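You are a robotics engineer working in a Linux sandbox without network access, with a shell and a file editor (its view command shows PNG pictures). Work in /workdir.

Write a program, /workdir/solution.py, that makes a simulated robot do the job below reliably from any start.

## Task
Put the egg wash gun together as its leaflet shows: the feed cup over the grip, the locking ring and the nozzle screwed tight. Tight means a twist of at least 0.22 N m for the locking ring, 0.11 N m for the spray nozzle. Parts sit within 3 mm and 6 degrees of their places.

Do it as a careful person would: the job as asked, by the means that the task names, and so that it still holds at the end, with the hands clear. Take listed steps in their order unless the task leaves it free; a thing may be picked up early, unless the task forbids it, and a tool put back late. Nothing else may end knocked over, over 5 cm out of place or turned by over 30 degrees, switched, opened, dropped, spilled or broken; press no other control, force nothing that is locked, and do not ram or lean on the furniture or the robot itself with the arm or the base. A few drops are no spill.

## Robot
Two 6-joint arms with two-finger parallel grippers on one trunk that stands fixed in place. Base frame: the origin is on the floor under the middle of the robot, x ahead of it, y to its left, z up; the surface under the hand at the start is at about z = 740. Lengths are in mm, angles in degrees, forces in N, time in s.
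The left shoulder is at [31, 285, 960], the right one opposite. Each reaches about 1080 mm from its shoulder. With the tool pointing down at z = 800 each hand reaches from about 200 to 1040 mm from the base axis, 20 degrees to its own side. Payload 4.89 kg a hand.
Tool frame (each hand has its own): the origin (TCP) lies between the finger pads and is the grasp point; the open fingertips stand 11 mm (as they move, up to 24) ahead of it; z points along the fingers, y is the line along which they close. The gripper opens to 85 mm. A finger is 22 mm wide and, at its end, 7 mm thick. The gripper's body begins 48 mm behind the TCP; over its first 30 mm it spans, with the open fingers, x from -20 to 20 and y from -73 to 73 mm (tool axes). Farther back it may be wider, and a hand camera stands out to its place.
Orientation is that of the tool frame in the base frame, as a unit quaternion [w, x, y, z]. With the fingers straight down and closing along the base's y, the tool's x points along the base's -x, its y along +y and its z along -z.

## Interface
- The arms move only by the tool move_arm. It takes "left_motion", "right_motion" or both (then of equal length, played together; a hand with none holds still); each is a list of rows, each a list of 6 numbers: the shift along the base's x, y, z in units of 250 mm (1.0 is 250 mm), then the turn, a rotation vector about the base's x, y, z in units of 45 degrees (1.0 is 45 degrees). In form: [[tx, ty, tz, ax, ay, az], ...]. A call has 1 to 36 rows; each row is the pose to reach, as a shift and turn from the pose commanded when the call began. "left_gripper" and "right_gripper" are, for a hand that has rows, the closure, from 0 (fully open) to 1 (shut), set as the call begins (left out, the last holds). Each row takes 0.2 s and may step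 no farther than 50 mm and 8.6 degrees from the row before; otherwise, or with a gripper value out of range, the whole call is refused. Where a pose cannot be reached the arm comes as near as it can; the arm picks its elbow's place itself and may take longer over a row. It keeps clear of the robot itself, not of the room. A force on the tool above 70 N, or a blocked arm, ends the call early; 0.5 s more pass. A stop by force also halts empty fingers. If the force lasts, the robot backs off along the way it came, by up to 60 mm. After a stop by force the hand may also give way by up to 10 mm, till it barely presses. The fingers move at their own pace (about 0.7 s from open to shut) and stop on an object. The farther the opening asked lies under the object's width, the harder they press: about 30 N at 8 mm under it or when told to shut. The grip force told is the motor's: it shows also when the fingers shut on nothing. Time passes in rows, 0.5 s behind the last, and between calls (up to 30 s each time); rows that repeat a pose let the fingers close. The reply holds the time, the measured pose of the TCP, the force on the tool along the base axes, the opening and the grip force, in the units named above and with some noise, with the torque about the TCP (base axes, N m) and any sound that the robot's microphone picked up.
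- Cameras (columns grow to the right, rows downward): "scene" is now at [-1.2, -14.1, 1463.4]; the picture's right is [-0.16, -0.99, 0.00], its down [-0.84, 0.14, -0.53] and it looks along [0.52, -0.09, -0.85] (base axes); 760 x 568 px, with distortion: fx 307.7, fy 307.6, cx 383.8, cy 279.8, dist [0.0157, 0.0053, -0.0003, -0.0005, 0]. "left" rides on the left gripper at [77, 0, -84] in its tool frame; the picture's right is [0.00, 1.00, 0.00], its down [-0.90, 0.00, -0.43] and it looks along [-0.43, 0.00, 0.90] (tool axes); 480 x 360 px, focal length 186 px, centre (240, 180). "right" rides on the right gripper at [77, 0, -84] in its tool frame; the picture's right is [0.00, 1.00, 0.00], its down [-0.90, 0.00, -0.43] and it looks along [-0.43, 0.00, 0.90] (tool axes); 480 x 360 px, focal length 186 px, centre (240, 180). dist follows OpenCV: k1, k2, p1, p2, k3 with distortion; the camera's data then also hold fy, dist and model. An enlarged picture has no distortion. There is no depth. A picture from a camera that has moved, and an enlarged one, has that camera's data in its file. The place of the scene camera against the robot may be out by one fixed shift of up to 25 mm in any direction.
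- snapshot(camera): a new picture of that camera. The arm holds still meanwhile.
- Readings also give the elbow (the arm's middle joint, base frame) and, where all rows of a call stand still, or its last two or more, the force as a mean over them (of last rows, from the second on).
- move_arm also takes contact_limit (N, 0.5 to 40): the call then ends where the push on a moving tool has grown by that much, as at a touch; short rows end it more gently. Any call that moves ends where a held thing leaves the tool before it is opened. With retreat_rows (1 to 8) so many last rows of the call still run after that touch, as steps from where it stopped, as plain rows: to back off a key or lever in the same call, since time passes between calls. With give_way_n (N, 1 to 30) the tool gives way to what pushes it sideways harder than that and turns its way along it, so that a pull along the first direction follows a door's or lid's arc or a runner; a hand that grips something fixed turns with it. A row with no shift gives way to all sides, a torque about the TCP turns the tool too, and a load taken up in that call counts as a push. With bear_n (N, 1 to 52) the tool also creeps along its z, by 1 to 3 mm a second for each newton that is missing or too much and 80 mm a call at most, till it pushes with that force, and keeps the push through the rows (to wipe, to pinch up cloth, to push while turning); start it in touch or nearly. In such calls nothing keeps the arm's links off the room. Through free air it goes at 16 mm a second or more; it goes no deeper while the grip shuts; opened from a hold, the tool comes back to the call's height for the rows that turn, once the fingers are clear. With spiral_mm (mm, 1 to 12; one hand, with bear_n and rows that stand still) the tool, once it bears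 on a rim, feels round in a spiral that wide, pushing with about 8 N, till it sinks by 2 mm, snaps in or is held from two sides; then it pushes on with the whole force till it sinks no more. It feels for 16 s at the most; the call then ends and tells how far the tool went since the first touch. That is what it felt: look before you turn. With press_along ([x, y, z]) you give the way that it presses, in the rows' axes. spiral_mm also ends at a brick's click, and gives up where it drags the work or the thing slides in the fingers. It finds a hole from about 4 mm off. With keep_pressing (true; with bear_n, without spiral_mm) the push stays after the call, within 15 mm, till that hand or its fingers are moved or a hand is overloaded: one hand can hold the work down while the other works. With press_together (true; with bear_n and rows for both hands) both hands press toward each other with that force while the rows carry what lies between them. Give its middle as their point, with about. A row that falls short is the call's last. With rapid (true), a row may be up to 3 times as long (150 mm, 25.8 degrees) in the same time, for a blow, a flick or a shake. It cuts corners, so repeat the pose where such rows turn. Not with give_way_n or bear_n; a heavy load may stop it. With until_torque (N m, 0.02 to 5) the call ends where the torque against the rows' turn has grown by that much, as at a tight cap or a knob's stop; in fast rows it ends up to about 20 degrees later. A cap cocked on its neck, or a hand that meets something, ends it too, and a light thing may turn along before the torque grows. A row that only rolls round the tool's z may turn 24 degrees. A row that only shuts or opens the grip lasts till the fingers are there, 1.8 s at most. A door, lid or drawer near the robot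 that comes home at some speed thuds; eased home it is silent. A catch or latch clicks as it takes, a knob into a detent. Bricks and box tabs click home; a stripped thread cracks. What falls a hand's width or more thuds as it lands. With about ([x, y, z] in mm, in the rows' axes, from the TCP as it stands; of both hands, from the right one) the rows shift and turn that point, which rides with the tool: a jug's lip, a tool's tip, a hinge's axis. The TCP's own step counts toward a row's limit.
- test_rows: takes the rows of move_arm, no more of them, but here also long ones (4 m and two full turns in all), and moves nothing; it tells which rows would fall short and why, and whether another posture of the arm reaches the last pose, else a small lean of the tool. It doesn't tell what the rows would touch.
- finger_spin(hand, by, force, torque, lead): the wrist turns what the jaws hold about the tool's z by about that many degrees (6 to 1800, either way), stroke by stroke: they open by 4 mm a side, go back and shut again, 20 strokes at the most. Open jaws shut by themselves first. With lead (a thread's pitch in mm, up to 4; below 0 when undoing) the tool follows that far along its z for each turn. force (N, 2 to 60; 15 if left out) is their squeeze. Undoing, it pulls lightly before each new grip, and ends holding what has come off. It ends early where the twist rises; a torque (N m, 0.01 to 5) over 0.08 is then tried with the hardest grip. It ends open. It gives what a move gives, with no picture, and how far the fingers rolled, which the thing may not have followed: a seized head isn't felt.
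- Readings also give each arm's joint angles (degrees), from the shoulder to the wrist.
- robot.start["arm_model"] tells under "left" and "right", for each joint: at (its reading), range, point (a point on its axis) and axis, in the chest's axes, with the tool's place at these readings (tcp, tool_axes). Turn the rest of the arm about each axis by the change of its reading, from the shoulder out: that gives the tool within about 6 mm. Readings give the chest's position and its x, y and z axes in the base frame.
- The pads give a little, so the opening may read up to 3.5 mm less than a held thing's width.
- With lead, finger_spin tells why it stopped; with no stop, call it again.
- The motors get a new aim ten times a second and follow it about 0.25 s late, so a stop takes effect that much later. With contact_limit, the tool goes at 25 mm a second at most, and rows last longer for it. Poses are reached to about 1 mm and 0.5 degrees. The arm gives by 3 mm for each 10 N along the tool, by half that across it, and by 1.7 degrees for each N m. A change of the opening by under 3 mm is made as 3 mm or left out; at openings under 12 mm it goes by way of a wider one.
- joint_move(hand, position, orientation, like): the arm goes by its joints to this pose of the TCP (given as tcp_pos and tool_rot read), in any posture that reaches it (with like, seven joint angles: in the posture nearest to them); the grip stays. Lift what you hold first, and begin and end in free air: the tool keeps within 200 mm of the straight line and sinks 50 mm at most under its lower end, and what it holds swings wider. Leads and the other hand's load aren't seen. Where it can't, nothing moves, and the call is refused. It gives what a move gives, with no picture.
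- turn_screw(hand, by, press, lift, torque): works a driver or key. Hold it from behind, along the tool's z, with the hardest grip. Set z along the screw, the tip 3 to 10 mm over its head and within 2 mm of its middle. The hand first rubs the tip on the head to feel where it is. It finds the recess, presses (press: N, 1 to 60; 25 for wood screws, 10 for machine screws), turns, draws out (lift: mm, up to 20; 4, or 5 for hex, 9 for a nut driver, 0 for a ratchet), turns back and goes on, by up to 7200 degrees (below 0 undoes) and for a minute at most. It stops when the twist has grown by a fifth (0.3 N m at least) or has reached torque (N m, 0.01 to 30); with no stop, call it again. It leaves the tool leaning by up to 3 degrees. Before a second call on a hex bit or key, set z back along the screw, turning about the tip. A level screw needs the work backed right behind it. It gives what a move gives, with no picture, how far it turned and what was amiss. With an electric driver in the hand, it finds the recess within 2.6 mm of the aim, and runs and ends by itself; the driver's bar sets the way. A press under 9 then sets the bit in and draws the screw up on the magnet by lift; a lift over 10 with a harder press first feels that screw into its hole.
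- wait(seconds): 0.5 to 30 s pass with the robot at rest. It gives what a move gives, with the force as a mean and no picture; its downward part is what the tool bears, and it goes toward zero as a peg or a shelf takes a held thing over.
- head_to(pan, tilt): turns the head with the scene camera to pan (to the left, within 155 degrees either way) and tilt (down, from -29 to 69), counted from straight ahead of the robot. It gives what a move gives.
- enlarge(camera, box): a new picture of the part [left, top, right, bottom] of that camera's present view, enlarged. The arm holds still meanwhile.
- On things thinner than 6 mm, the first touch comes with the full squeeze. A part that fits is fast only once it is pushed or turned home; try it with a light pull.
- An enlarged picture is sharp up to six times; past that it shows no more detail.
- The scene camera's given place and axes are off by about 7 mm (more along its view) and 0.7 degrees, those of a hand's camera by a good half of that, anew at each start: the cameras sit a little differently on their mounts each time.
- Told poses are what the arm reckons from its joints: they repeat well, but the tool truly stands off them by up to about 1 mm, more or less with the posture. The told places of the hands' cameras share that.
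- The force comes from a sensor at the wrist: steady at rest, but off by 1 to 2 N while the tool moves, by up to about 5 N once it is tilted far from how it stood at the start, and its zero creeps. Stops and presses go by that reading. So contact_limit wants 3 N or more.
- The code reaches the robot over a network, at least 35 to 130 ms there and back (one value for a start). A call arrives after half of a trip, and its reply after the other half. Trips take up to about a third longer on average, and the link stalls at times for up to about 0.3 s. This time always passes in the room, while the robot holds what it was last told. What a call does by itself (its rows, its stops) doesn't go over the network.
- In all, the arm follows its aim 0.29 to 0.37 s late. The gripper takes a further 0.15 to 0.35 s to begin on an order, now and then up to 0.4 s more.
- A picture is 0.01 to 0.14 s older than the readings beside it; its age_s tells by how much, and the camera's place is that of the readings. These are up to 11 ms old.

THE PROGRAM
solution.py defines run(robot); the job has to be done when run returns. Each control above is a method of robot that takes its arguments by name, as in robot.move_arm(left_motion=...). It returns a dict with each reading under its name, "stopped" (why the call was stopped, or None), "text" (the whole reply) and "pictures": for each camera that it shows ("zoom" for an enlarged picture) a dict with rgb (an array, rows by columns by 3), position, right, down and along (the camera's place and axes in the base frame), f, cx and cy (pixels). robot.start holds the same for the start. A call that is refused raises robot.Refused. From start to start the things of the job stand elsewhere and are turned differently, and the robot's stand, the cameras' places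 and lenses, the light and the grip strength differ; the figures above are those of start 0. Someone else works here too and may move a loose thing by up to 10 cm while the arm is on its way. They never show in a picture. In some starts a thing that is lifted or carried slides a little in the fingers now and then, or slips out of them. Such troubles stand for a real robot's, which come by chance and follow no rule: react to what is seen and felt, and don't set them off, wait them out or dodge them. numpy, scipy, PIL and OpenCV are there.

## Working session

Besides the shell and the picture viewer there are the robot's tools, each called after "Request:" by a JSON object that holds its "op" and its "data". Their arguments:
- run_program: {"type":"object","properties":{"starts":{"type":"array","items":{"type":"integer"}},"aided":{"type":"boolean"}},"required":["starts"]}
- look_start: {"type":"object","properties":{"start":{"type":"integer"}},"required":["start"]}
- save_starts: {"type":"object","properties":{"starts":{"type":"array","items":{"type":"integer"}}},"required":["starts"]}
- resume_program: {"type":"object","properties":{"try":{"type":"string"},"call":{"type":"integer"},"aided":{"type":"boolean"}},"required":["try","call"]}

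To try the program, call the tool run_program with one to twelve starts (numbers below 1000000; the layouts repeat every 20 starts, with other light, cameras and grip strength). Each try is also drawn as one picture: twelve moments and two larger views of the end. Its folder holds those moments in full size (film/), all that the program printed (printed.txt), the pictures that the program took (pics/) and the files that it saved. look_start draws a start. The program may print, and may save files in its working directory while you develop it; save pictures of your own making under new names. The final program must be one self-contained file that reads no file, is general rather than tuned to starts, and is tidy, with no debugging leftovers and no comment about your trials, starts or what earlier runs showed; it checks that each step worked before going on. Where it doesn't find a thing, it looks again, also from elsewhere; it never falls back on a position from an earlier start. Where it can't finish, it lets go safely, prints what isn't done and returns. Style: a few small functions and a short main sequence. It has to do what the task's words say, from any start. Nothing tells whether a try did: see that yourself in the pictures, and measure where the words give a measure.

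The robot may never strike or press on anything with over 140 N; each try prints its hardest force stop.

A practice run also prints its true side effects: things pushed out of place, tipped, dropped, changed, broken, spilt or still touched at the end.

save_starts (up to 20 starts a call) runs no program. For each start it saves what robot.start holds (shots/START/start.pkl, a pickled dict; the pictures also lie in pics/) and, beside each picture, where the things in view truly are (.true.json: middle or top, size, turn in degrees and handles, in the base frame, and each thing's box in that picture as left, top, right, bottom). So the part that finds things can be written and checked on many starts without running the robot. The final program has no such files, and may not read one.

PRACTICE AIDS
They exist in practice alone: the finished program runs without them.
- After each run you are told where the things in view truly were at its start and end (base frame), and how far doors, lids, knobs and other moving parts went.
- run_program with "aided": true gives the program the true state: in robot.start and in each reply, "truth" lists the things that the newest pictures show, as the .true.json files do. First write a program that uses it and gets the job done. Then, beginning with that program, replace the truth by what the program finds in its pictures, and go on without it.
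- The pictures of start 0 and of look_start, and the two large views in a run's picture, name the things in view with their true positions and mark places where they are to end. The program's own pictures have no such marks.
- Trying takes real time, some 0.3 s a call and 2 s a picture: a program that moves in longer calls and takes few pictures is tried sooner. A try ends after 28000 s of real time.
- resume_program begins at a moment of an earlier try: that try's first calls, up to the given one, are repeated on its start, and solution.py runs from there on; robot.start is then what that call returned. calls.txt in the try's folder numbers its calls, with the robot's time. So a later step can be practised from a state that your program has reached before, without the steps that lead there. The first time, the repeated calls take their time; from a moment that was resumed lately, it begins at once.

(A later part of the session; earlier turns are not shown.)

View /tmp/a.png

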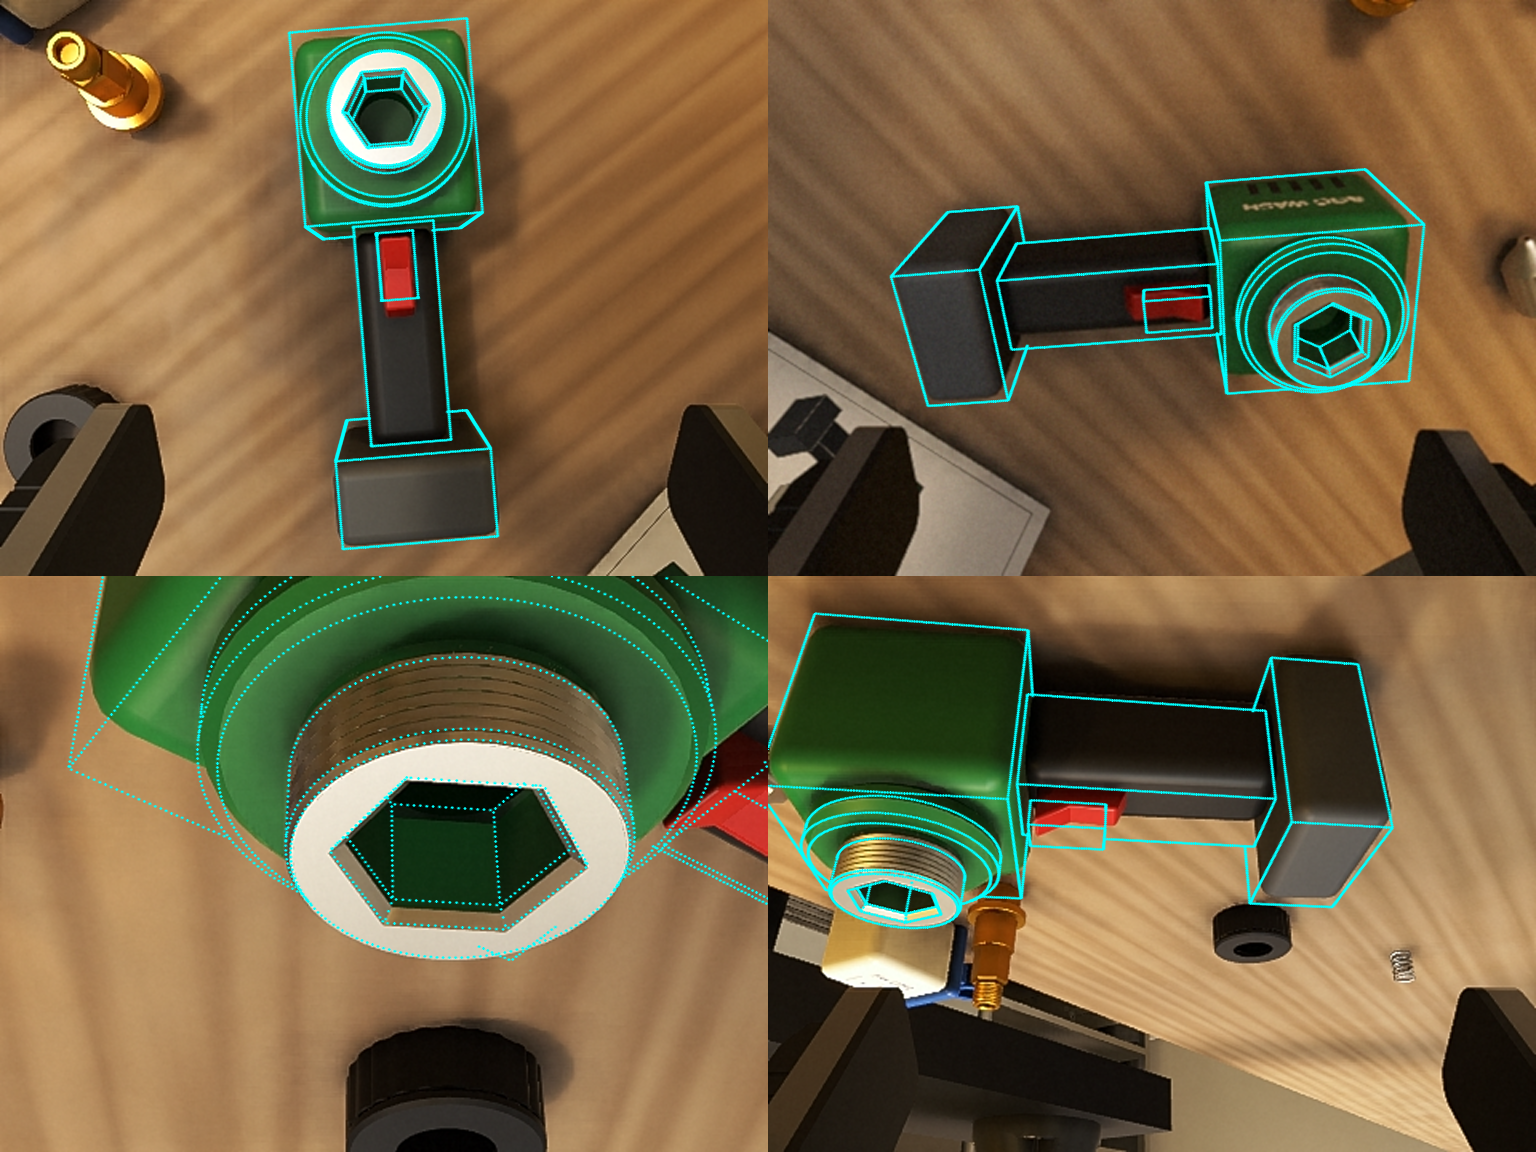

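```bash
cd /workdir; cat > dev/p1_geometry.py <<'E'
"""Puts the egg wash gun together: piston, spring, barrel, ring, cup, valve, nozzle.

Lengths are in mm, angles in degrees, and poses are 4 x 4 matrices in the base frame.
Things are found and measured by fitting the edges of simple solid models to the pictures.
"""
from collections import namedtuple

import cv2
import numpy as np
from numpy.linalg import inv, norm
from scipy.optimize import least_squares
from scipy.spatial.transform import Rotation

TABLE = 740.0


# ---------------------------------------------------------------- poses and shapes

def frame(shift=(0, 0, 0), turn=(0, 0, 0)):
    pose = np.eye(4)
    pose[:3, :3] = Rotation.from_rotvec(turn, degrees=True).as_matrix()
    pose[:3, 3] = shift
    return pose


def at(x=0, y=0, z=0, yaw=0):
    return frame((x, y, z), (0, 0, yaw))


def apply(pose, points):
    return np.asarray(points, float) @ pose[:3, :3].T + pose[:3, 3]


def unit(v):
    return v / np.maximum(norm(v, axis=-1, keepdims=True), 1e-9)


def wrap(angle):
    return (angle + 180) % 360 - 180


def bearing(v):
    return np.degrees(np.arctan2(v[1], v[0]))


def turn_of(pose):
    return Rotation.from_matrix(pose[:3, :3]).as_rotvec(degrees=True)


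def tool_at(point, yaw, lean=0):
    """Fingers down; at yaw 0 the camera is on the robot's side. A lean raises the camera."""
    return at(*point, yaw) @ frame(turn=(0, 180 + lean, 0))


def tool_yaw(tool):
    return wrap(bearing(tool[:2, 1]) - 90)


Solid = namedtuple("Solid", "z0 z1 r0 r1 sides x half_width hole")


def rod(z0, z1, r0, r1=None, sides=0, hole=False):
    """A round or hexagonal piece on the z axis, with radii r0 below and r1 above."""
    return Solid(z0, z1, r0, r0 if r1 is None else r1, sides, 0, 0, hole)


def block(x0, x1, width, z0, z1):
    return Solid(z0, z1, (x1 - x0) / 2, (x1 - x0) / 2, 4, (x0 + x1) / 2, width / 2, False)


def raised(shape, dz):
    return [s._replace(z0=s.z0 + dz, z1=s.z1 + dz) for s in shape]


def distance(shape, points):
    """About how far the points lie outside the shape; negative inside it."""
    outer = inner = np.inf
    for s in shape:
        x, y, z = np.abs(points[..., 0] - s.x), np.abs(points[..., 1]), points[..., 2]
        r = s.r0 + (s.r1 - s.r0) * np.clip((z - s.z0) / (s.z1 - s.z0), 0, 1)
        if s.sides == 4:
            side = np.maximum(x - r, y - s.half_width)
        else:
            side = (np.maximum(x, x / 2 + y * 0.866) if s.sides else np.hypot(x, y)) - r
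        ends = np.maximum(s.z0 - z, z - s.z1)
        if s.hole:
            inner = np.minimum(inner, np.maximum(side, ends - 0.4))
        else:
            outer = np.minimum(outer, np.maximum(side, ends))
    return np.maximum(outer, -inner)


def edges_of(shape, step, eye=None):
    """Points on the shape's edges, and on its silhouette from the eye, with their directions."""
    starts, ends = [], []
    for s in shape:
        if s.sides == 4:
            corners = np.array([(1, 1), (-1, 1), (-1, -1), (1, -1)]) * (1, s.half_width / s.r0)
        else:
            n = s.sides or max(12, int(6.3 * max(s.r0, s.r1) / step))
            a = (np.arange(n) + 0.5) * 2 * np.pi / n
            corners = np.c_[np.cos(a), np.sin(a)] / np.cos(np.pi / n)

        def rims(c):
            return [np.c_[c * r + (s.x, 0), np.full(len(c), z)] for z, r in ((s.z0, s.r0), (s.z1, s.r1))]

        starts += rims(corners)
        ends += rims(np.roll(corners, 1, 0))
        if not s.sides and eye is not None:
            cosine = (s.r0 + (s.r1 - s.r0) * (eye[2] - s.z0) / (s.z1 - s.z0)) / norm(eye[:2])
            if abs(cosine) >= 1 or s.hole:
                continue
            a = np.arctan2(eye[1], eye[0]) + np.arccos(cosine) * np.array([1, -1])
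            corners = np.c_[np.cos(a), np.sin(a)]
        starts.append(rims(corners)[0])
        ends.append(rims(corners)[1])
    starts, spans = np.vstack(starts), np.vstack(ends) - np.vstack(starts)
    counts = np.maximum(1, norm(spans, axis=1) / step).astype(int)
    line = np.repeat(np.arange(len(counts)), counts)
    share = np.concatenate([(np.arange(n) + 0.5) / n for n in counts])
    points = starts[line] + spans[line] * share[:, None]
    keep = np.sort(np.unique(points.round(1), axis=0, return_index=True)[1])
    return points[keep], unit(spans[line][keep])


def outline(shape, pose, eye, step, others=()):
    """The edges that show from the eye, in the shape's frame. Other (shape, pose) may hide some."""
    eye = apply(inv(pose), eye)
    points, ways = edges_of(shape, step, eye)
    rays = points[:, None] + unit(eye - points)[:, None] * np.geomspace(0.3, 130, 44)[:, None]
    shows = (distance(shape, points) < 0.3) & (distance(shape, rays).min(1) > -0.08)
    for other, other_pose in others:
        shows[shows] = distance(other, apply(inv(other_pose) @ pose, rays[shows, 6:])).min(1) > -0.08
    return points[shows], ways[shows]


# ---------------------------------------------------------------- the things of the job

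MOUTH = [rod(91.9, 92, 19.4), rod(91.9, 92, 12.96, sides=6, hole=True)]
HEAD = [rod(72, 77, 31), rod(77, 79, 31, 29), rod(79, 91, 20), rod(91, 92, 20, 19.4),
        rod(89.5, 92, 11.3, 12.96, sides=6, hole=True), rod(73, 89.5, 11.3, sides=6, hole=True)]
BODY = HEAD + [block(-35, 35, 65, 1, 72), block(35, 125, 31, 10, 46), block(40, 74, 13, 46, 57),
               block(125, 157, 57, 0, 72)]
EYE = [rod(16.4, 33.1, 15.05), rod(16.4, 33.1, 9.3, sides=6, hole=True), block(13, 33.3, 15.2, 18, 31.5)]

# width: between the fingers; hold: x and z of the fingertips; seat: its height in the gun;
# entry: the height at which it first meets the gun; period: of its yaw (0 for a round thing).
Part = namedtuple("Part", "name shape width hold seat entry period")
PISTON = Part("piston", [rod(0, 4.4, 10), rod(4.4, 50.4, 4), rod(50.4, 52.5, 4, 2.85)], 8, (0, 38), 62, 92, 0)
SPRING = Part("spring", [rod(0, 20, 7.2), rod(0, 20, 5.8, hole=True)], 14.4, (0, 8), 66, 116, 0)
BARREL = Part("pump barrel", [
    rod(0, 15.5, 11, sides=6), rod(15.5, 19.8, 17), rod(19.8, 38.7, 12), rod(38.7, 57.8, 9.05, sides=6),
    rod(57.8, 59.3, 9.05, 7.75, sides=6), rod(59.3, 71.2, 7.75), rod(71.2, 72.2, 7.75, 6.8),
    rod(68.3, 72.2, 5.3, hole=True)], 18, (0, 43), 76.5, 116, 60)
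RING = Part("locking ring", [rod(0, 20.4, 24.9), rod(20.4, 21.6, 24.9, 23.85), rod(18, 21.6, 12.6, hole=True),
                             rod(0, 18, 20.3, hole=True)], 50, (0, 7), 78.5, 149, 0)
CUP = Part("feed cup", EYE + [block(33.3, 42, 49, 0.5, 49.5), block(42, 102, 46, 2, 48)],
           47, (66, 14), 99, 132.5, 360)
VALVE = Part("swirl valve", [rod(0, 4.3, 3.9), rod(4.3, 14.6, 6.4), rod(14.6, 16.8, 6.4, 4.6)],
             12.8, (0, 7), 144.5, 149, 0)
NOZZLE = Part("spray nozzle", [rod(0, 23.1, 13.9), rod(23.1, 34.4, 13.9, 4), rod(34.4, 35.8, 4, 3.5),
                               rod(0, 2, 9.7, 8.2, hole=True), rod(2, 24, 8.2, hole=True)], 27.8, (0, 7), 138, 162, 0)
PARTS = [PISTON, SPRING, BARREL, RING, CUP, VALVE, NOZZLE]
E
cat > dev/p2_vision.py <<'E'


# ---------------------------------------------------------------- fitting models to pictures

class View:
    """A picture without distortion, and the pose of its camera."""

    def __init__(self, picture, mount=np.eye(4), shift=(0, 0, 0)):
        self.rgb, self.f = picture["rgb"], picture["f"]
        self.centre = np.array([picture["cx"], picture["cy"]]) - 0.5
        self.told = np.eye(4)
        self.told[:3] = np.c_[picture["right"], picture["down"], picture["along"], picture["position"]]
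        self.pose = frame(shift) @ self.told @ mount
        self.eye = self.pose[:3, 3]
        self.image = cv2.GaussianBlur(np.sqrt(self.rgb.astype(np.float32) / 255 + 0.02), (0, 0), 0.8)

    def pixels(self, points):
        q = apply(inv(self.pose), points)
        return q[..., :2] / q[..., 2:] * self.f + self.centre

    def trace(self, pose, points, ways):
        """Where edge points lie in the picture, and their normals there."""
        uv = self.pixels(apply(pose, points))
        return uv, unit(self.pixels(apply(pose, points + 0.1 * ways)) - uv)[:, ::-1] * (1, -1)

    def scale(self, point):
        """Pixels per mm at that point."""
        return self.f / apply(inv(self.pose), point)[2]

    def shows(self, uv):
        return ((uv > 2) & (uv < np.array(self.rgb.shape[1::-1]) - 3)).all(-1)

    def sample(self, uv, image=None):
        return cv2.remap(self.image if image is None else image, uv.astype(np.float32), None,
                         cv2.INTER_LINEAR, borderMode=cv2.BORDER_REPLICATE)

    def nearest_edges(self, uv, normals, reach):
        """How far along each normal the picture has an edge, and how sure that is."""
        t = np.arange(-reach - 1, reach + 1.01, 0.5)
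        profile = self.sample(uv[:, None] + normals[:, None] * t[:, None])
        slope, t = norm(profile[:, 2:] - profile[:, :-2], axis=2), t[2:-2]
        before, peak, after = slope[:, :-2], slope[:, 1:-1], slope[:, 2:]
        merit = np.where((peak >= before) & (peak > after), np.sqrt(peak) * np.exp(-(t / reach) ** 2), 0)
        i = np.arange(len(uv)), merit.argmax(1)
        offset = t[i[1]] + 0.25 * (before[i] - after[i]) / np.minimum(before[i] - 2 * peak[i] + after[i], -1e-6)
        weight = np.where((merit[i] > 0) & self.shows(uv), np.minimum(peak[i] / 0.04, 1) ** 2, 0)
        return np.where(weight > 0, offset, 0), weight


def grid(span, step, axes=((1, 0, 0), (0, 1, 0))):
    steps = np.arange(-(span // step), span // step + 1) * step
    return np.stack(np.meshgrid(*[steps] * len(axes)), -1).reshape(-1, len(axes)) @ np.array(axes, float)


def search(view, shape, poses, shifts, step, others=()):
    """The best of these poses at these shifts, by how well its outline lies on edges: (score, pose)."""
    best = (-1, None)
    for pose in poses:
        points, ways = outline(shape, pose, view.eye, max(step, 1.5), others)
        if len(points) < 8:
            continue
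        pick = np.linspace(0, len(points) - 1, min(len(points), 120)).astype(int)
        normals = view.trace(pose, points[pick], ways[pick])[1] * max(1, 0.6 * step * view.scale(pose[:3, 3]))
        uv = view.pixels(apply(pose, points[pick]) + shifts[:, None])
        across = norm(view.sample(uv + normals) - view.sample(uv - normals), axis=2)
        ahead = normals[:, ::-1] * (1, -1)
        along = norm(view.sample(uv + ahead) - view.sample(uv - ahead), axis=2)
        scores = (np.maximum(across - along, 0) / (across + 0.08)).mean(1)
        if scores.max() > best[0]:
            best = (scores.max(), frame(shifts[scores.argmax()]) @ pose)
    return best


def refine(view, shape, pose, slack, others=(), axes=np.eye(4), reaches=(6, 4, 3, 2, 2)):
    """Fits the pose to the edges: (share of the outline that is matched, pose).

    slack tells how far it may shift along and turn about the given axes.
    """
    free = np.flatnonzero(slack)
    stiffness = np.diag((2 / np.array(slack, float)[free]) ** 2)
    pivot = frame(pose[:3, 3] - axes[:3, 3]) @ axes

    def moved(values):
        change = np.zeros(6)
        change[free] = values
        return pivot @ frame(change[:3], change[3:]) @ inv(pivot) @ pose

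    x = np.zeros(len(free))
    for reach in reaches:
        points, ways = outline(shape, moved(x), view.eye, max(0.6, 3 / view.scale(pose[:3, 3])), others)
        if len(points) < 8:
            return 0, pose
        uv, normals = view.trace(moved(x), points, ways)
        offset, sure = view.nearest_edges(uv, normals, reach)
        slopes = np.array([((view.pixels(apply(moved(x + 0.01 * e), points)) - uv) * normals).sum(1) / 0.01
                           for e in np.eye(len(x))]).T
        dx = np.zeros(len(x))
        for _ in range(5):
            weighted = slopes.T * sure / (1 + ((slopes @ dx - offset) * 3 / reach) ** 2) ** 2
            dx = np.linalg.solve(weighted @ slopes + stiffness, weighted @ offset - stiffness @ x)
        x += dx
    return (sure * (np.abs(slopes @ dx - offset) < 1.2)).sum() / max(view.shows(uv).sum(), len(uv) / 2), moved(x)
E
cat > dev/p3_hand.py <<'E'


# ---------------------------------------------------------------- the hands

class Failed(Exception):
    """A step did not work."""


CAMERA = np.array([[0, -0.902, -0.431, 77], [1, 0, 0, 0], [0, -0.431, 0.902, -84], [0, 0, 0, 1]])


def fingertips(opening):
    """How far the fingertips stand ahead of the TCP."""
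    return 24.3 - 13.3 * (max(opening - 5, 0) / 80) ** 2.2


def gripper(opening):
    """The fingers, their links, the palm, the wrist and the camera, as (shape, pose in the tool frame)."""
    tip, side = fingertips(opening), opening / 2
    finger = [block(-11, 11, 7, tip - 38, tip)], [block(-11, 11, 8, tip - 38, tip - 6)]
    link = [block(-17, 17, 30, tip - 62, tip - 40)]
    knuckle = [block(-20, 20, 20, -95, tip - 62)]
    pieces = [([block(-20, 20, 80, -100, -48), rod(-200, -98, 38), rod(-300, -200, 60),
                block(-55, -30, 36, -123, -83), block(35, 99, 44, -125, -83)], at())]
    for way in (1, -1):
        pieces += [(finger[0], at(y=way * (side + 3.5))), (finger[1], at(y=way * (side + 10))),
                   (link, at(y=way * (side + 18))), (knuckle, at(y=way * (55 + opening / 10)))]
    return pieces


class Hand:
    """One arm with its gripper and its camera."""

    def __init__(self, robot, name):
        self.robot, self.name = robot, name
        self.side = 1 if name == "left" else -1
        self.base = np.array(robot.start["arm_model"][name]["point"][0][:2])
        self.mount = np.eye(4)  # the camera's true pose against its told one
        self.shift = np.zeros(3)  # from this arm's reckoning to that in which the table is at TABLE
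        self.calibrated = False
        self.read(robot.start)
        self.aim = self.pose

    def read(self, reply):
        w, x, y, z = reply[self.name + "_tool_rot"]
        self.pose = frame(reply[self.name + "_tcp_pos"] + self.shift, Rotation.from_quat([x, y, z, w]).as_rotvec(True))
        self.opening = reply[self.name + "_opening"]
        self.force = np.array(reply[self.name + "_ft_force"])
        return reply

    def heading(self, point):
        """The tool's yaw with its last joint in the middle of its range."""
        out = point[:2] - self.base
        return bearing(out) + self.side * np.degrees(np.arcsin(135 / max(norm(out), 150)))

    def roll(self, tool):
        return wrap(tool_yaw(tool) - self.heading(tool[:3, 3]))

    def path(self, start, goal, step=40, turn_step=7.5):
        """Poses along a straight line; the wrist turns the way that stays within its range."""
        yaw = self.heading(goal[:3, 3]) + self.roll(goal) - self.heading(start[:3, 3]) - self.roll(start)
        lean = turn_of(inv(at(yaw=yaw) @ start) @ goal)
        shift = goal[:3, 3] - start[:3, 3]
        n = int(max(norm(shift) / step, np.hypot(yaw, norm(lean)) / turn_step)) + 1
        return [at(*start[:3, 3] + shift * t, yaw * t) @ frame(turn=turn_of(start)) @ frame(turn=lean * t)
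                for t in np.arange(1, n + 1) / n]

    def rows(self, poses, start):
        return [[*map(float, (p[:3, 3] - start[:3, 3]) / 250), *map(float, turn_of(p @ inv(start)) / 45)] for p in poses]

    def play(self, poses, **options):
        """Plays the poses; returns why the arm stopped, if it did."""
        for first in range(0, len(poses), 22):
            batch = poses[first:first + 22]
            reply = self.read(self.robot.move_arm(**{self.name + "_motion": self.rows(batch, self.aim)}, **options))
            self.aim = batch[-1]
            if reply["stopped"] or norm(self.pose[:3, 3] - self.aim[:3, 3]) > 4:
                self.aim = self.pose
                return reply["stopped"] or "out of reach"
        return None

    def move(self, goal, step=40, **options):
        poses = self.path(self.aim, goal, step)
        return self.play(poses + poses[-1:] * 2, **options)

    def grip(self, opening):
        self.play([self.aim] * 2, **{self.name + "_gripper": float(np.clip(1 - opening / 85, 0, 1))})

    def look(self, point, size):
        """An enlarged picture that spans about this size around the point."""
        q = apply(inv(self.pose @ CAMERA @ self.mount), point)
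        half = np.array([4, 3]) * np.clip(round(186 * size / q[2] / 6), 10, 60)
        middle = np.clip(np.round((240, 180) + 186 * q[:2] / q[2]), half, (480, 360) - half)
        reply = self.robot.enlarge(camera=self.name, box=[int(v) for v in (*middle - half, *middle + half)])
        view = View(reply["pictures"]["zoom"], self.mount, self.shift)
        view.tool = view.pose @ inv(CAMERA @ self.mount)
        return view

    def pieces(self, tool):
        return [(shape, tool @ pose) for shape, pose in gripper(self.opening)]
E
cat > dev/dbg.py <<'E'


# ---------------------------------------------------------------- DEV ONLY
import pickle, time, os
np.set_printoptions(precision=2, suppress=True, linewidth=200)
def draw(v,shape,T,others=(),sc=1,im=None,col=(255,255,0)):
    if im is None: im=cv2.resize(np.ascontiguousarray(v.rgb[...,::-1]),None,fx=sc,fy=sc,interpolation=cv2.INTER_CUBIC)
    p,_=outline(shape,T,v.eye,max(.6,4/v.scale(T[:3,3])),others)
    for u in (v.pixels(apply(T,p))+.5)*sc-.5:
        if abs(u).max()<1e4: cv2.circle(im,(int(u[0]*8),int(u[1]*8)),5,col,-1,cv2.LINE_AA,3)
    return im
def fmt(T): return '%s %s'%(T[:3,3],turn_of(T))
E
cat > dev/x1.py <<'E'
TRUTH={}; N=[0]
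class Spy:
    def __init__(s,robot): s.r=robot; s.start=robot.start; s.Refused=robot.Refused; s.note(robot.start); s.n=0
    def note(s,r):
        for t in r.get('truth') or []: TRUTH[t['name']]=t
        return r
    def __getattr__(s,n):
        def f(**k):
            r=s.note(getattr(s.r,n)(**k)); s.n+=1; s.last=r
            extra=[l for l in r['text'].split('\n') if not l.startswith(('left','right','time','chest','head'))]
            if n!='enlarge' and (extra or r['stopped']): print('      #%d'%s.n,n,r['stopped'],extra)
            return r
        return f
def save(tag,v,shape,T,others=()):
    N[0]+=1; cv2.imwrite('o%03d_%s.png'%(N[0],tag),draw(v,shape,T,others))
NAMES=dict(zip([p.name for p in PARTS],['gun piston','piston spring','pump barrel','locking ring','feed cup','swirl valve','spray nozzle']))
def true_pose(name):
    t=TRUTH[NAMES.get(name,name)]; x,y,z=t['centre']
    if 'body' in name: return at(x,y,TABLE,t['yaw'])@at(-60)
    if 'cup' in name: return at(x,y,TABLE,t['yaw'])@at(-44.7)
    if t['tilt']==90: return at(x,y,z,t['yaw'])@frame(turn=(0,90,0))@at(z=-18)
    return at(x,y,t['foot_top_z'][0],t['yaw'])
def over(h,goal,z=TABLE+230):
    p=h.aim[:3,3]; z=max(z,goal[2,3])
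    if p[2]<z-1: h.move(at(z=z-p[2])@h.aim)
    h.move(at(z=z-goal[2,3])@goal); h.move(goal)
def park(h): over(h,tool_at((480,h.side*470,1080),0))
def calibrate(h,gun):
    views,seen=[],[]
    top=apply(gun,(0,0,92))
    for yaw,height,back in ((0,190,30),(-70,190,70),(-70,70,0),(0,70,0),(70,70,0),(70,190,-20)):
        T=tool_at(top+(0,0,height),h.heading(top)+yaw)@at(-back)
        h.move(T) if views else over(h,T)
        v=h.look(top,75); ray=unit(v.eye-top)
        s,P=search(v,MOUTH,[frame(ray*k)@gun for k in range(-15,16,3)],grid(12,.8),.8)
        q,P=refine(v,MOUTH,P,(5,5,5,0,0,3)); views.append(v); seen.append(apply(inv(v.pose)@P,(0,0,92))); print('  cal',round(s,2),round(q,2),fmt(P))
    def res(x):
        out=[]
        for v,q in zip(views,seen):
            e=apply(inv(v.told@frame(x[:3],x[3:6])),(x[6],x[7],TABLE+92))
            out+=[*(e[:2]/e[2]-q[:2]/q[2])*e[2],(e[2]-q[2])*.3]
        return np.r_[out,x[3:6]*.2]
    r=least_squares(res,np.r_[np.zeros(6),top[:2]],loss='soft_l1',f_scale=.2); print('cal',r.x,np.abs(r.fun).max())
    h.mount=frame(r.x[:3],r.x[3:6]); return at(r.x[6],r.x[7],TABLE,bearing(P[:2,0]))
def grasp_of(part,yaw): return tool_at((part.hold[0],0,part.hold[1]+fingertips(part.width)),yaw)
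def stat(h,tag):
    r=h.robot.last; print('  ',tag,'#%d'%h.robot.n,'p',h.pose[:3,3]-(0,0,TABLE),'err',h.pose[:3,3]-h.aim[:3,3],'yaw %.1f'%tool_yaw(h.pose),'F',h.force,'M',r.get(h.name+'_wrist_torque'),'op',h.opening,r.get(h.name+'_grip_force'))
def run(robot):
    robot=Spy(robot); L,R=Hand(robot,'left'),Hand(robot,'right')
    park(L); park(R); robot.snapshot(camera='scene')
    gun=calibrate(L,true_pose('spray gun body')); h=L
    built=[]
    for part in PARTS[:6]:
        print(part.name)
        h.grip(part.width+22)
        for k in range(2):
            robot.snapshot(camera='scene')
            P=true_pose(part.name); yaw=bearing(P[:2,0])
            gy={0:wrap(-yaw),60:min([a for a in range(-180,180,60)],key=lambda a:abs(wrap(yaw+a+90)))+90,360:0}[part.period]
            G=grasp_of(part,gy)
            over(h,at(z=70)@P@G@at(-45*(part is not CUP)))
            robot.snapshot(camera='scene')
            if norm(true_pose(part.name)[:3,3]-P[:3,3])<3: break
        shape=EYE if part is CUP else part.shape
        v=h.look(apply(P,(0,0,15)),75); s,P=search(v,shape,[P],grid(5,.5),.5,h.pieces(v.tool)); q,P=refine(v,shape,P,(3,3,0,0,0,3*bool(part.period)),h.pieces(v.tool)); print('   found',round(s,2),round(q,2),fmt(P),'truth',fmt(true_pose(part.name))); save('find',v,shape,P,h.pieces(v.tool))
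        h.move(at(z=70)@P@G); h.move(P@G,contact_limit=8); stat(h,'at grasp')
        h.grip(part.width-(4 if part in(SPRING,) else 9)); stat(h,'closed')
        held=inv(h.pose)@P; held[1,3]=0
        def inhand(tag):
            v=h.look(apply(h.pose@held,(0,0,15)),80 if part in (PISTON,BARREL,RING) else 45); q,Q=refine(v,shape,v.tool@held,(1,1,1,1,2,2*bool(part.period)),h.pieces(v.tool),axes=v.tool); save(tag,v,shape,Q,h.pieces(v.tool))
            print('   ',tag,round(q,2),fmt(inv(v.tool)@Q@inv(held)))
        inhand('held')
        h.move(at(z=100)@h.aim); stat(h,'lifted'); inhand('lifted')
        a=bearing(P[:2,0])
        if part.period: a=min([bearing(gun[:2,0])+k for k in range(0,360,part.period)],key=lambda k:abs(wrap(k-a)))
        goal=at(*gun[:3,3],a)
        over(h,at(z=part.entry+45)@goal@inv(held)@at(-40*(part is not CUP)))
        gshape=HEAD; others=h.pieces(h.pose)+[(part.shape,h.pose@held)]+[(p.shape,gun@at(z=p.seat)) for p in built]
        if BARREL in built: gshape=raised(BARREL.shape,BARREL.seat); others=[o for o in others if o[0] is not BARREL.shape]+[(BODY,gun)]
        v=h.look(apply(gun,(0,0,125 if BARREL in built else 90)),70); q,g=refine(v,gshape,gun,(2,2,2,0,0,2),others); print('   gun',round(q,2),fmt(g),'was',fmt(gun)); save('gun',v,gshape,g,others)
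        gun=at(*g[:2,3],TABLE,bearing(g[:2,0]) if BARREL not in built else bearing(gun[:2,0])); goal=at(*gun[:3,3],a)
        h.move(at(z=part.entry+45)@goal@inv(held)); h.move(at(z=part.entry+4)@goal@inv(held)); stat(h,'entry'); inhand('entry')
        z={SPRING.name:86}.get(part.name,part.seat-4)
        stop=h.move(at(z=z)@goal@inv(held),step=4,contact_limit=6); stat(h,'down'); print('    part z',(h.pose@held)[2,3]-TABLE)
        inhand('down')
        if part is RING:
            for k in range(3):
                r=h.read(robot.finger_spin(hand=h.name,by=720,force=25,torque=.3,lead=2)); print(r['text'].split('\n')[0]); h.aim=h.pose; stat(h,'spun'); robot.enlarge(camera='scene',box=[310,220,390,290]); print(TRUTH[NAMES[part.name]],TRUTH['spray gun body'])
        h.grip(part.width+14); stat(h,'open'); h.move(at(z=70)@h.aim)
        v=h.look(apply(gun,(0,0,110)),90); save('after',v,part.shape,gun@at(z=part.seat)); print('   ',TRUTH[NAMES[part.name]],TRUTH['spray gun body'])
        built.append(part)
    park(h); robot.enlarge(camera='scene',box=[300,200,410,290])
E
cat dev/p1_geometry.py dev/p2_vision.py dev/p3_hand.py dev/dbg.py dev/x1.py > solution.py; python3 -c "import solution"
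```

```text
(no output)
```

Request:
{"op": "run_program", "data": {"starts": [0], "aided": true}}

```text
start 0: the program ran to its end; ended at 339 s after 178 calls; force stops 0; side effects: none; picture: runs/008_start0/film.png
truly, at the start (base frame, mm): spray gun body middle [525.0, -2.0, 786.0], turned -35.0 degrees; gun piston middle [365.0, 196.0, 766.0], turned -56.0 degrees; piston spring middle [545.0, -281.0, 750.0], turned -166.0 degrees; pump barrel middle [380.0, -41.0, 776.0], turned -70.0 degrees; feed cup middle [302.0, -53.0, 765.0], turned 84.0 degrees; swirl valve middle [409.0, 223.0, 748.0], turned 9.0 degrees; locking ring middle [484.0, -166.0, 751.0], turned -179.0 degrees; spray nozzle middle [392.0, 114.0, 754.0], turned -101.0 degrees; leaflet middle [801.0, -113.0, 873.0], turned -82.0 degrees
truly, at the end (base frame, mm): spray gun body middle [524.0, -6.0, 786.0], turned -40.0 degrees; pump barrel middle [478.0, 32.0, 853.0], turned -100.0 degrees; feed cup middle [512.0, 4.0, 874.0], turned -39.0 degrees; swirl valve middle [478.0, 33.0, 893.0], turned 4.0 degrees; locking ring middle [478.0, 33.0, 830.0], turned 160.0 degrees; spray nozzle middle [392.0, 114.0, 754.0], turned -101.0 degrees; cube tin middle [615.0, -610.0, 767.0], turned -90.0 degrees; cube tin middle [615.0, -702.0, 767.0], turned -90.0 degrees; cube tin middle [715.0, -610.0, 767.0], turned -90.0 degrees
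ne, as far along as the tool got"]
   down #145 p [530.5  -5.5 152.4] err [0. 0. 0.] yaw -35.3 F [ 0.4 -0.1 -0.4] M [-0.02, 0.01, 0.01] op 49.3 30.1
    part z 116.92080848002774
    down 0 [ 0. -0.  0.] [ 0.  0. -0.]
   open #147 p [530.4  -5.5 152.5] err [-0.1  0.   0.1] yaw -35.4 F [ 0.1 -0.2 -0.2] M [0.04, 0.02, 0.01] op 60.8 0.0
    {'name': 'feed cup', 'centre': [512.0, 4.0, 874.0], 'size': [119.0, 50.0, 50.0], 'yaw': -39.0, 'tilt': 12, 'foot_top_z': [836.0, 911.0]} {'name': 'spray gun body', 'centre': [524.0, -6.0, 786.0], 'size': [196.0, 68.0, 92.0], 'yaw': -40.0, 'tilt': 0, 'foot_top_z': [740.0, 832.0]}
swirl valve
      #151 snapshot None ['taken']
      #155 snapshot None ['taken']
   found 0.64 0.97 [408.94 223.12 740.  ] [0. 0. 9.] truth [409. 223. 740.] [0. 0. 9.]
   at grasp #158 p [407.9 223.6  31.6] err [-1.04  0.48  0.38] yaw -0.2 F [-0.3  0.3  0.4] M [-0.04, -0.05, 0.0] op 34.7 0.0
   closed #159 p [407.9 223.6  31.6] err [-1.04  0.48  0.38] yaw -0.2 F [-0.1 -0.3  0.2] M [0.05, -0.03, -0.01] op 12.9 22.7
    held 0.85 [ 0.71 -0.2   0.72] [ 0.01 -0.65  0.  ]
   lifted #161 p [407.8 223.6 131.6] err [-1.14  0.48  0.38] yaw -0.2 F [-0.4 -0.3 -0.5] M [0.04, -0.06, 0.0] op 12.9 22.9
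    lifted 0.84 [ 0.72 -0.19  0.76] [ 0.04 -0.86  0.  ]
   gun 0.34 [476.43  32.71 739.89] [  0.     0.   -34.74] was [476.06  32.63 740.  ] [  0.     0.   -34.96]
   entry #168 p [474.5  32.5 184.9] err [-0.89 -0.08  0.3 ] yaw -0.2 F [-0.4  0.  -0.1] M [0.0, -0.07, 0.01] op 12.9 22.7
    entry 0.87 [ 0.43 -0.25  0.98] [ 0.   -0.45  0.  ]
      #170 move_arm stopped in row 4 (left hand): the force on the tool changed by as much as was asked; the commanded pose now lies on the row's line, as far along as the tool got ["stopped in row 4 (left hand): the force on the tool changed by as much as was asked; the commanded pose now lies on the row's line, as far along as the tool got"]
   down #170 p [474.8  32.6 180.4] err [0. 0. 0.] yaw -0.2 F [-0.4 -0.2  0.6] M [0.01, -0.07, 0.01] op 12.9 23.4
    part z 148.80240033901987
    down 0.66 [0.71 0.01 0.68] [-0.04 -0.71  0.  ]
   open #172 p [474.7  32.6 180.4] err [-0.1  0.   0. ] yaw -0.2 F [-0.5  0.   0.1] M [-0.01, -0.06, 0.02] op 26.9 0.1
    {'name': 'swirl valve', 'centre': [478.0, 33.0, 893.0], 'size': [13.0, 13.0, 17.0], 'yaw': 4.0, 'tilt': 0, 'foot_top_z': [884.0, 901.0]} {'name': 'spray gun body', 'centre': [524.0, -6.0, 786.0], 'size': [196.0, 68.0, 92.0], 'yaw': -40.0, 'tilt': 0, 'foot_top_z': [740.0, 832.0]}
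```

```bash
cd /workdir; cat runs/008*/printed.txt | cut -c1-330
```

```text
      #6 snapshot None ['taken']
  cal 0.82 1.0 [473.69  40.33 749.82] [  0.     0.   -35.29]
  cal 0.78 1.0 [482.72  38.04 749.5 ] [  0.     0.   -35.25]
  cal 0.82 1.0 [482.46  38.15 750.3 ] [  0.    0.  -35.3]
  cal 0.73 1.0 [473.38  40.43 750.46] [  0.     0.   -35.37]
  cal 0.55 0.85 [468.53  32.64 750.19] [  0.     0.   -35.18]
  cal 0.75 0.97 [468.91  32.75 749.99] [  0.     0.   -35.26]
cal [ -5.49   1.53  11.85   0.09   0.16  -0.24 476.51  32.92] 0.1462402417793612
piston
      #21 snapshot None ['taken']
      #24 snapshot None ['taken']
   found 0.75 0.92 [364.92 196.04 740.  ] [  0.   0. -56.] truth [365. 196. 740.] [  0.   0. -56.]
   at grasp #27 p [364.5 196.4  62.6] err [-0.42  0.36  0.31] yaw 0.0 F [-0.5  0.3  0.3] M [-0.05, -0.08, 0.02] op 29.7 0.0
   closed #28 p [364.5 196.4  62.6] err [-0.42  0.36  0.31] yaw 0.0 F [-0.4 -0.3  0. ] M [0.03, -0.07, 0.01] op 8.1 30.2
    held 0.85 [ 1.01 -0.37  0.3 ] [ 0.07 -0.52  0.  ]
   lifted #30 p [364.8 196.2 162.8] err [-0.12  0.16  0.51] yaw 0.0 F [-0.4  0.  -0.7] M [0.02, -0.06, 0.02] op 8.1 29.6
    lifted 0.88 [ 1.02 -0.4   0.36] [-0.   -0.58  0.  ]
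   gun 0.49 [476.41  32.83 739.77] [  0.     0.   -35.12] was [476.51  32.92 740.  ] [  0.     0.   -35.26]
   entry #37 p [476.   32.2 158.8] err [ 0.   -0.38  0.2 ] yaw 0.0 F [-0.6 -0.1 -0.2] M [0.01, -0.11, 0.01] op 8.1 29.5
    entry 0.88 [ 0.65 -0.38  0.11] [-0.07 -0.05  0.  ]
      #39 move_arm stopped in row 10 (left hand): the force on the tool changed by as much as was asked; the commanded pose now lies on the row's line, as far along as the tool got ["stopped in row 10 (left hand): the force on the tool changed by as much as was asked; the commanded pose now lies on the row's line, as far along a
   down #39 p [476.5  32.3 128.8] err [0. 0. 0.] yaw 0.0 F [-0.5  0.1  0.7] M [-0.04, -0.12, 0.01] op 8.1 29.7
    part z 66.2024384535265
    down 0.56 [-0.17 -0.5   0.55] [-0.46  0.57  0.  ]
   open #41 p [476.5  32.3 128.8] err [0. 0. 0.] yaw 0.0 F [-0.7 -0.2  0.3] M [0.02, -0.1, 0.01] op 21.6 0.1
    {'name': 'gun piston', 'centre': [476.0, 32.0, 832.0], 'size': [20.0, 20.0, 53.0], 'yaw': -56.0, 'tilt': 0, 'foot_top_z': [806.0, 859.0]} {'name': 'spray gun body', 'centre': [525.0, -2.0, 786.0], 'size': [196.0, 68.0, 92.0], 'yaw': -35.0, 'tilt': 0, 'foot_top_z': [740.0, 832.0]}
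spring
      #45 snapshot None ['taken']
      #49 snapshot None ['taken']
   found 0.54 0.53 [ 546.19 -281.56  740.  ] [  -0.   -0. -166.] truth [ 545. -281.  740.] [  -0.   -0. -166.]
   at grasp #52 p [ 545.6 -281.2   32. ] err [-0.59  0.36 -0.18] yaw 0.0 F [-0.7 -0.4  0.2] M [0.06, -0.1, 0.03] op 36.7 0.0
   closed #53 p [ 545.6 -281.2   32. ] err [-0.59  0.36 -0.18] yaw 0.0 F [-0.8 -0.4  0. ] M [0.06, -0.11, 0.03] op 14.8 14.5
    held 0.65 [-0.32  0.15 -0.05] [-0.11  0.19  0.  ]
   lifted #55 p [ 545.6 -281.2  131.7] err [-0.59  0.36 -0.48] yaw 0.0 F [-0.3 -0.1 -0.4] M [0.04, -0.03, 0.01] op 14.8 14.3
    lifted 0.62 [-0.21 -0.22 -0.16] [-0.15 -0.02  0.  ]
   gun 0.5 [476.33  32.62 739.91] [  0.     0.   -35.04] was [476.41  32.83 740.  ] [  0.     0.   -35.12]
   entry #62 p [475.   32.6 152.1] err [-0.74  0.1   0.1 ] yaw 0.0 F [-0.2  0.2  0.2] M [-0.02, -0.04, 0.03] op 14.8 14.1
    entry 0.61 [-0.2  -0.22 -0.24] [-0.14 -0.04  0.  ]
   down #64 p [475.4  32.4 117.8] err [-0.34 -0.1  -0.2 ] yaw 0.0 F [-0.7  0.4 -0.1] M [-0.05, -0.1, 0.02] op 14.8 14.0
    part z 85.80195061131201
    down 0.54 [ 0.17 -0.17 -0.24] [-0.07 -0.09  0.  ]
   open #66 p [475.4  32.4 117.9] err [-0.34 -0.1  -0.1 ] yaw 0.0 F [-0.6 -0.1  0.2] M [0.02, -0.09, 0.01] op 28.3 0.0
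    {'name': 'piston spring', 'centre': [475.0, 32.0, 821.0], 'size': [15.0, 14.0, 20.0], 'yaw': -170.0, 'tilt': 0, 'foot_top_z': [811.0, 831.0]} {'name': 'spray gun body', 'centre': [525.0, -2.0, 786.0], 'size': [196.0, 68.0, 92.0], 'yaw': -35.0, 'tilt': 0, 'foot_top_z': [740.0, 832.0]}
pump barrel
      #70 snapshot None ['taken']
      #74 snapshot None ['taken']
   found 0.53 0.84 [380.72 -41.2  740.  ] [  0.     0.   -69.54] truth [380. -41. 740.] [  0.   0. -70.]
   at grasp #77 p [380.1 -40.9  67.3] err [-0.62  0.3   0.24] yaw 20.4 F [-0.5 -0.3  0.4] M [0.04, -0.07, 0.02] op 40.3 0.1
   closed #78 p [380.  -40.8  67.3] err [-0.72  0.4   0.24] yaw 20.4 F [-0.8  0.1  0.3] M [0.06, -0.02, 0.02] op 17.9 27.2
    held 0.64 [0.11 0.14 0.04] [0.27 0.53 0.32]
   lifted #80 p [380.2 -40.7 167.4] err [-0.52  0.5   0.34] yaw 20.4 F [-0.4 -0.2 -1.6] M [0.04, -0.07, -0.01] op 17.9 27.3
    lifted 0.77 [0.23 0.02 0.26] [0.14 0.4  0.64]
   gun 0.53 [476.44  32.67 739.91] [  0.     0.   -34.96] was [476.33  32.62 740.  ] [  0.     0.   -35.04]
   entry #87 p [475.3  33.  187.1] err [-0.62  0.15 -0.2 ] yaw -5.0 F [-0.7  0.3 -1.2] M [-0.04, -0.11, 0.01] op 17.9 26.6
    entry 0.65 [-0.56  0.15  0.87] [ 0.06  0.54 -0.69]
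      #89 move_arm stopped in row 13 (left hand): the force on the tool changed by as much as was asked; the commanded pose now lies on the row's line, as far along as the tool got ["stopped in row 13 (left hand): the force on the tool changed by as much as was asked; the commanded pose now lies on the row's line, as far along a
   down #89 p [475.9  32.8 143.8] err [0. 0. 0.] yaw -5.0 F [-0.6 -0.3  0.3] M [0.07, -0.09, 0.02] op 17.9 27.6
    part z 76.49908912790829
    down 0.72 [ 0.17 -0.08  0.44] [0.01 0.38 0.15]
   open #91 p [475.8  32.8 143.8] err [-0.1  0.   0. ] yaw -5.0 F [-0.3 -0.1  0.4] M [0.02, -0.05, 0.03] op 31.6 0.0
    {'name': 'pump barrel', 'centre': [476.0, 33.0, 853.0], 'size': [34.0, 34.0, 72.0], 'yaw': -95.0, 'tilt': 0, 'foot_top_z': [817.0, 889.0]} {'name': 'spray gun body', 'centre': [525.0, -2.0, 786.0], 'size': [196.0, 68.0, 92.0], 'yaw': -35.0, 'tilt': 0, 'foot_top_z': [740.0, 832.0]}
locking ring
      #95 snapshot None ['taken']
      #99 snapshot None ['taken']
   found 0.64 0.96 [ 484.13 -165.84  740.  ] [  -0.   -0. -179.] truth [ 484. -166.  740.] [  -0.   -0. -179.]
   at grasp #102 p [ 484.  -165.7   27.8] err [-0.13  0.14  0.25] yaw -0.2 F [-0.8  0.2 -0.2] M [-0.02, -0.1, 0.01] op 71.7 0.1
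   closed #103 p [ 484.  -165.7   27.8] err [-0.13  0.14  0.25] yaw -0.2 F [-0.5 -0.3  0.3] M [0.03, -0.07, 0.01] op 49.6 24.3
    held 0.75 [ 0.44 -0.2   0.81] [0.03 0.45 0.  ]
   lifted #105 p [ 483.7 -165.5  127.7] err [-0.43  0.34  0.15] yaw -0.2 F [-0.8 -0.1 -0.9] M [0.01, -0.1, 0.02] op 49.6 23.7
    lifted 0.73 [ 0.57 -0.22  0.75] [-0.03  0.36  0.  ]
   gun 0.86 [476.26  32.62 740.29] [  0.     0.   -35.01] was [476.44  32.67 740.  ] [  0.     0.   -34.96]
   entry #112 p [475.9  32.8 180.6] err [-0.23  0.23 -0.2 ] yaw -0.2 F [-0.4  0.1 -0.2] M [-0.03, -0.07, 0.02] op 49.6 24.3
    entry 0.72 [ 0.42 -0.16  0.75] [ 0.06  0.67 -0.  ]
      #114 move_arm stopped in row 19 (left hand): the force on the tool changed by as much as was asked; the commanded pose now lies on the row's line, as far along as the tool got ["stopped in row 19 (left hand): the force on the tool changed by as much as was asked; the commanded pose now lies on the row's line, as far along 
   down #114 p [475.8  32.6 113.5] err [0. 0. 0.] yaw -0.1 F [ 0.2 -0.1  0.9] M [0.0, -0.03, 0.04] op 49.6 25.0
    part z 85.70038933247247
    down 0.42 [-0.12  0.31  0.74] [-0.23  0.14  0.  ]
      #116 finger_spin None ['fingers rolled: 720.0', 'strokes: 5']
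time: 200.3
   spun #116 p [476.6  32.8 109.7] err [0. 0. 0.] yaw -179.5 F [-0.5 -0.1  0.2] M [0.01, -0.08, 0.01] op 73.6 0.1
{'name': 'locking ring', 'centre': [476.0, 33.0, 832.0], 'size': [50.0, 50.0, 22.0], 'yaw': -178.0, 'tilt': 0, 'foot_top_z': [822.0, 843.0]} {'name': 'spray gun body', 'centre': [525.0, -2.0, 786.0], 'size': [196.0, 68.0, 92.0], 'yaw': -35.0, 'tilt': 0, 'foot_top_z': [740.0, 832.0]}
      #118 finger_spin the twist at the wrist rose to the torque asked for ['fingers rolled: 361.0', 'strokes: 5', 'stopped: the twist at the wrist rose to the torque asked for']
time: 250.8
   spun #118 p [475.8  33.  108.4] err [0. 0. 0.] yaw -18.2 F [-0.7  0.1 -0.6] M [-0.04, -0.1, 0.01] op 73.6 0.0
{'name': 'locking ring', 'centre': [477.0, 32.0, 830.0], 'size': [50.0, 50.0, 22.0], 'yaw': 161.0, 'tilt': 0, 'foot_top_z': [820.0, 841.0]} {'name': 'spray gun body', 'centre': [524.0, -5.0, 786.0], 'size': [196.0, 68.0, 92.0], 'yaw': -38.0, 'tilt': 0, 'foot_top_z': [740.0, 832.0]}
      #120 finger_spin the twist at the wrist rose to the torque asked for ['fingers rolled: 0.0', 'strokes: 2', 'stopped: the twist at the wrist rose to the torque asked for']
time: 264.8
   spun #120 p [475.7  33.5 108.6] err [0. 0. 0.] yaw -19.5 F [-0.7  0.  -0.1] M [-0.01, -0.1, 0.0] op 73.6 0.1
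{'name': 'locking ring', 'centre': [478.0, 33.0, 830.0], 'size': [50.0, 50.0, 22.0], 'yaw': 160.0, 'tilt': 0, 'foot_top_z': [820.0, 841.0]} {'name': 'spray gun body', 'centre': [524.0, -6.0, 786.0], 'size': [196.0, 68.0, 92.0], 'yaw': -40.0, 'tilt': 0, 'foot_top_z': [740.0, 832.0]}
   open #122 p [475.7  33.5 108.6] err [0. 0. 0.] yaw -19.5 F [-0.6 -0.2 -0.2] M [0.03, -0.08, 0.0] op 64.7 0.1
    {'name': 'locking ring', 'centre': [478.0, 33.0, 830.0], 'size': [50.0, 50.0, 22.0], 'yaw': 160.0, 'tilt': 0, 'foot_top_z': [820.0, 841.0]} {'name': 'spray gun body', 'centre': [524.0, -6.0, 786.0], 'size': [196.0, 68.0, 92.0], 'yaw': -40.0, 'tilt': 0, 'foot_top_z': [740.0, 832.0]}
feed cup
      #126 snapshot None ['taken']
      #130 snapshot None ['taken']
   found 0.49 0.68 [298.28 -97.34 740.  ] [ 0.    0.   84.57] truth [297.33 -97.46 740.  ] [ 0.  0. 84.]
   at grasp #133 p [304.2 -31.7  35.3] err [-0.32 -0.06  0.22] yaw 84.3 F [-0.5 -0.5  0. ] M [0.06, -0.09, 0.01] op 69.7 0.0
   closed #134 p [304.2 -31.7  35.5] err [-0.32 -0.06  0.42] yaw 84.3 F [-0.9  0.   0.7] M [0.02, -0.08, 0.0] op 49.3 30.3
    held 0 [-0.  0.  0.] [-0. -0. -0.]
   lifted #136 p [304.5 -31.5 135.7] err [-0.02  0.14  0.62] yaw 84.3 F [-0.1 -0.5 -0.5] M [0.07, -0.02, -0.01] op 49.3 29.2
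    lifted 0 [ 0. -0. -0.] [0. 0. 0.]
   gun 0.42 [476.06  32.63 740.27] [  0.     0.   -36.03] was [476.26  32.62 740.  ] [  0.     0.   -34.96]
   entry #143 p [529.9  -5.7 172.4] err [-0.01 -0.33  0.4 ] yaw -35.1 F [-0.1  0.2 -0.4] M [-0.04, -0.01, 0.02] op 49.3 30.0
    entry 0 [0. 0. 0.] [ 0. -0. -0.]
      #145 move_arm stopped in row 8 (left hand): the force on the tool changed by as much as was asked; the commanded pose now lies on the row's line, as far along as the tool got ["stopped in row 8 (left hand): the force on the tool changed by as much as was asked; the commanded pose now lies on the row's line, as far along as
   down #145 p [530.5  -5.5 152.4] err [0. 0. 0.] yaw -35.3 F [ 0.4 -0.1 -0.4] M [-0.02, 0.01, 0.01] op 49.3 30.1
    part z 116.92080848002774
    down 0 [ 0. -0.  0.] [ 0.  0. -0.]
   open #147 p [530.4  -5.5 152.5] err [-0.1  0.   0.1] yaw -35.4 F [ 0.1 -0.2 -0.2] M [0.04, 0.02, 0.01] op 60.8 0.0
    {'name': 'feed cup', 'centre': [512.0, 4.0, 874.0], 'size': [119.0, 50.0, 50.0], 'yaw': -39.0, 'tilt': 12, 'foot_top_z': [836.0, 911.0]} {'name': 'spray gun body', 'centre': [524.0, -6.0, 786.0], 'size': [196.0, 68.0, 92.0], 'yaw': -40.0, 'tilt': 0, 'foot_top_z': [740.0, 832.0]}
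swirl valve
      #151 snapshot None ['taken']
      #155 snapshot None ['taken']
   found 0.64 0.97 [408.94 223.12 740.  ] [0. 0. 9.] truth [409. 223. 740.] [0. 0. 9.]
   at grasp #158 p [407.9 223.6  31.6] err [-1.04  0.48  0.38] yaw -0.2 F [-0.3  0.3  0.4] M [-0.04, -0.05, 0.0] op 34.7 0.0
   closed #159 p [407.9 223.6  31.6] err [-1.04  0.48  0.38] yaw -0.2 F [-0.1 -0.3  0.2] M [0.05, -0.03, -0.01] op 12.9 22.7
    held 0.85 [ 0.71 -0.2   0.72] [ 0.01 -0.65  0.  ]
   lifted #161 p [407.8 223.6 131.6] err [-1.14  0.48  0.38] yaw -0.2 F [-0.4 -0.3 -0.5] M [0.04, -0.06, 0.0] op 12.9 22.9
    lifted 0.84 [ 0.72 -0.19  0.76] [ 0.04 -0.86  0.  ]
   gun 0.34 [476.43  32.71 739.89] [  0.     0.   -34.74] was [476.06  32.63 740.  ] [  0.     0.   -34.96]
   entry #168 p [474.5  32.5 184.9] err [-0.89 -0.08  0.3 ] yaw -0.2 F [-0.4  0.  -0.1] M [0.0, -0.07, 0.01] op 12.9 22.7
    entry 0.87 [ 0.43 -0.25  0.98] [ 0.   -0.45  0.  ]
      #170 move_arm stopped in row 4 (left hand): the force on the tool changed by as much as was asked; the commanded pose now lies on the row's line, as far along as the tool got ["stopped in row 4 (left hand): the force on the tool changed by as much as was asked; the commanded pose now lies on the row's line, as far along as
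   down #170 p [474.8  32.6 180.4] err [0. 0. 0.] yaw -0.2 F [-0.4 -0.2  0.6] M [0.01, -0.07, 0.01] op 12.9 23.4
    part z 148.80240033901987
    down 0.66 [0.71 0.01 0.68] [-0.04 -0.71  0.  ]
   open #172 p [474.7  32.6 180.4] err [-0.1  0.   0. ] yaw -0.2 F [-0.5  0.   0.1] M [-0.01, -0.06, 0.02] op 26.9 0.1
    {'name': 'swirl valve', 'centre': [478.0, 33.0, 893.0], 'size': [13.0, 13.0, 17.0], 'yaw': 4.0, 'tilt': 0, 'foot_top_z': [884.0, 901.0]} {'name': 'spray gun body', 'centre': [524.0, -6.0, 786.0], 'size': [196.0, 68.0, 92.0], 'yaw': -40.0, 'tilt': 0, 'foot_top_z': [740.0, 832.0]}
```

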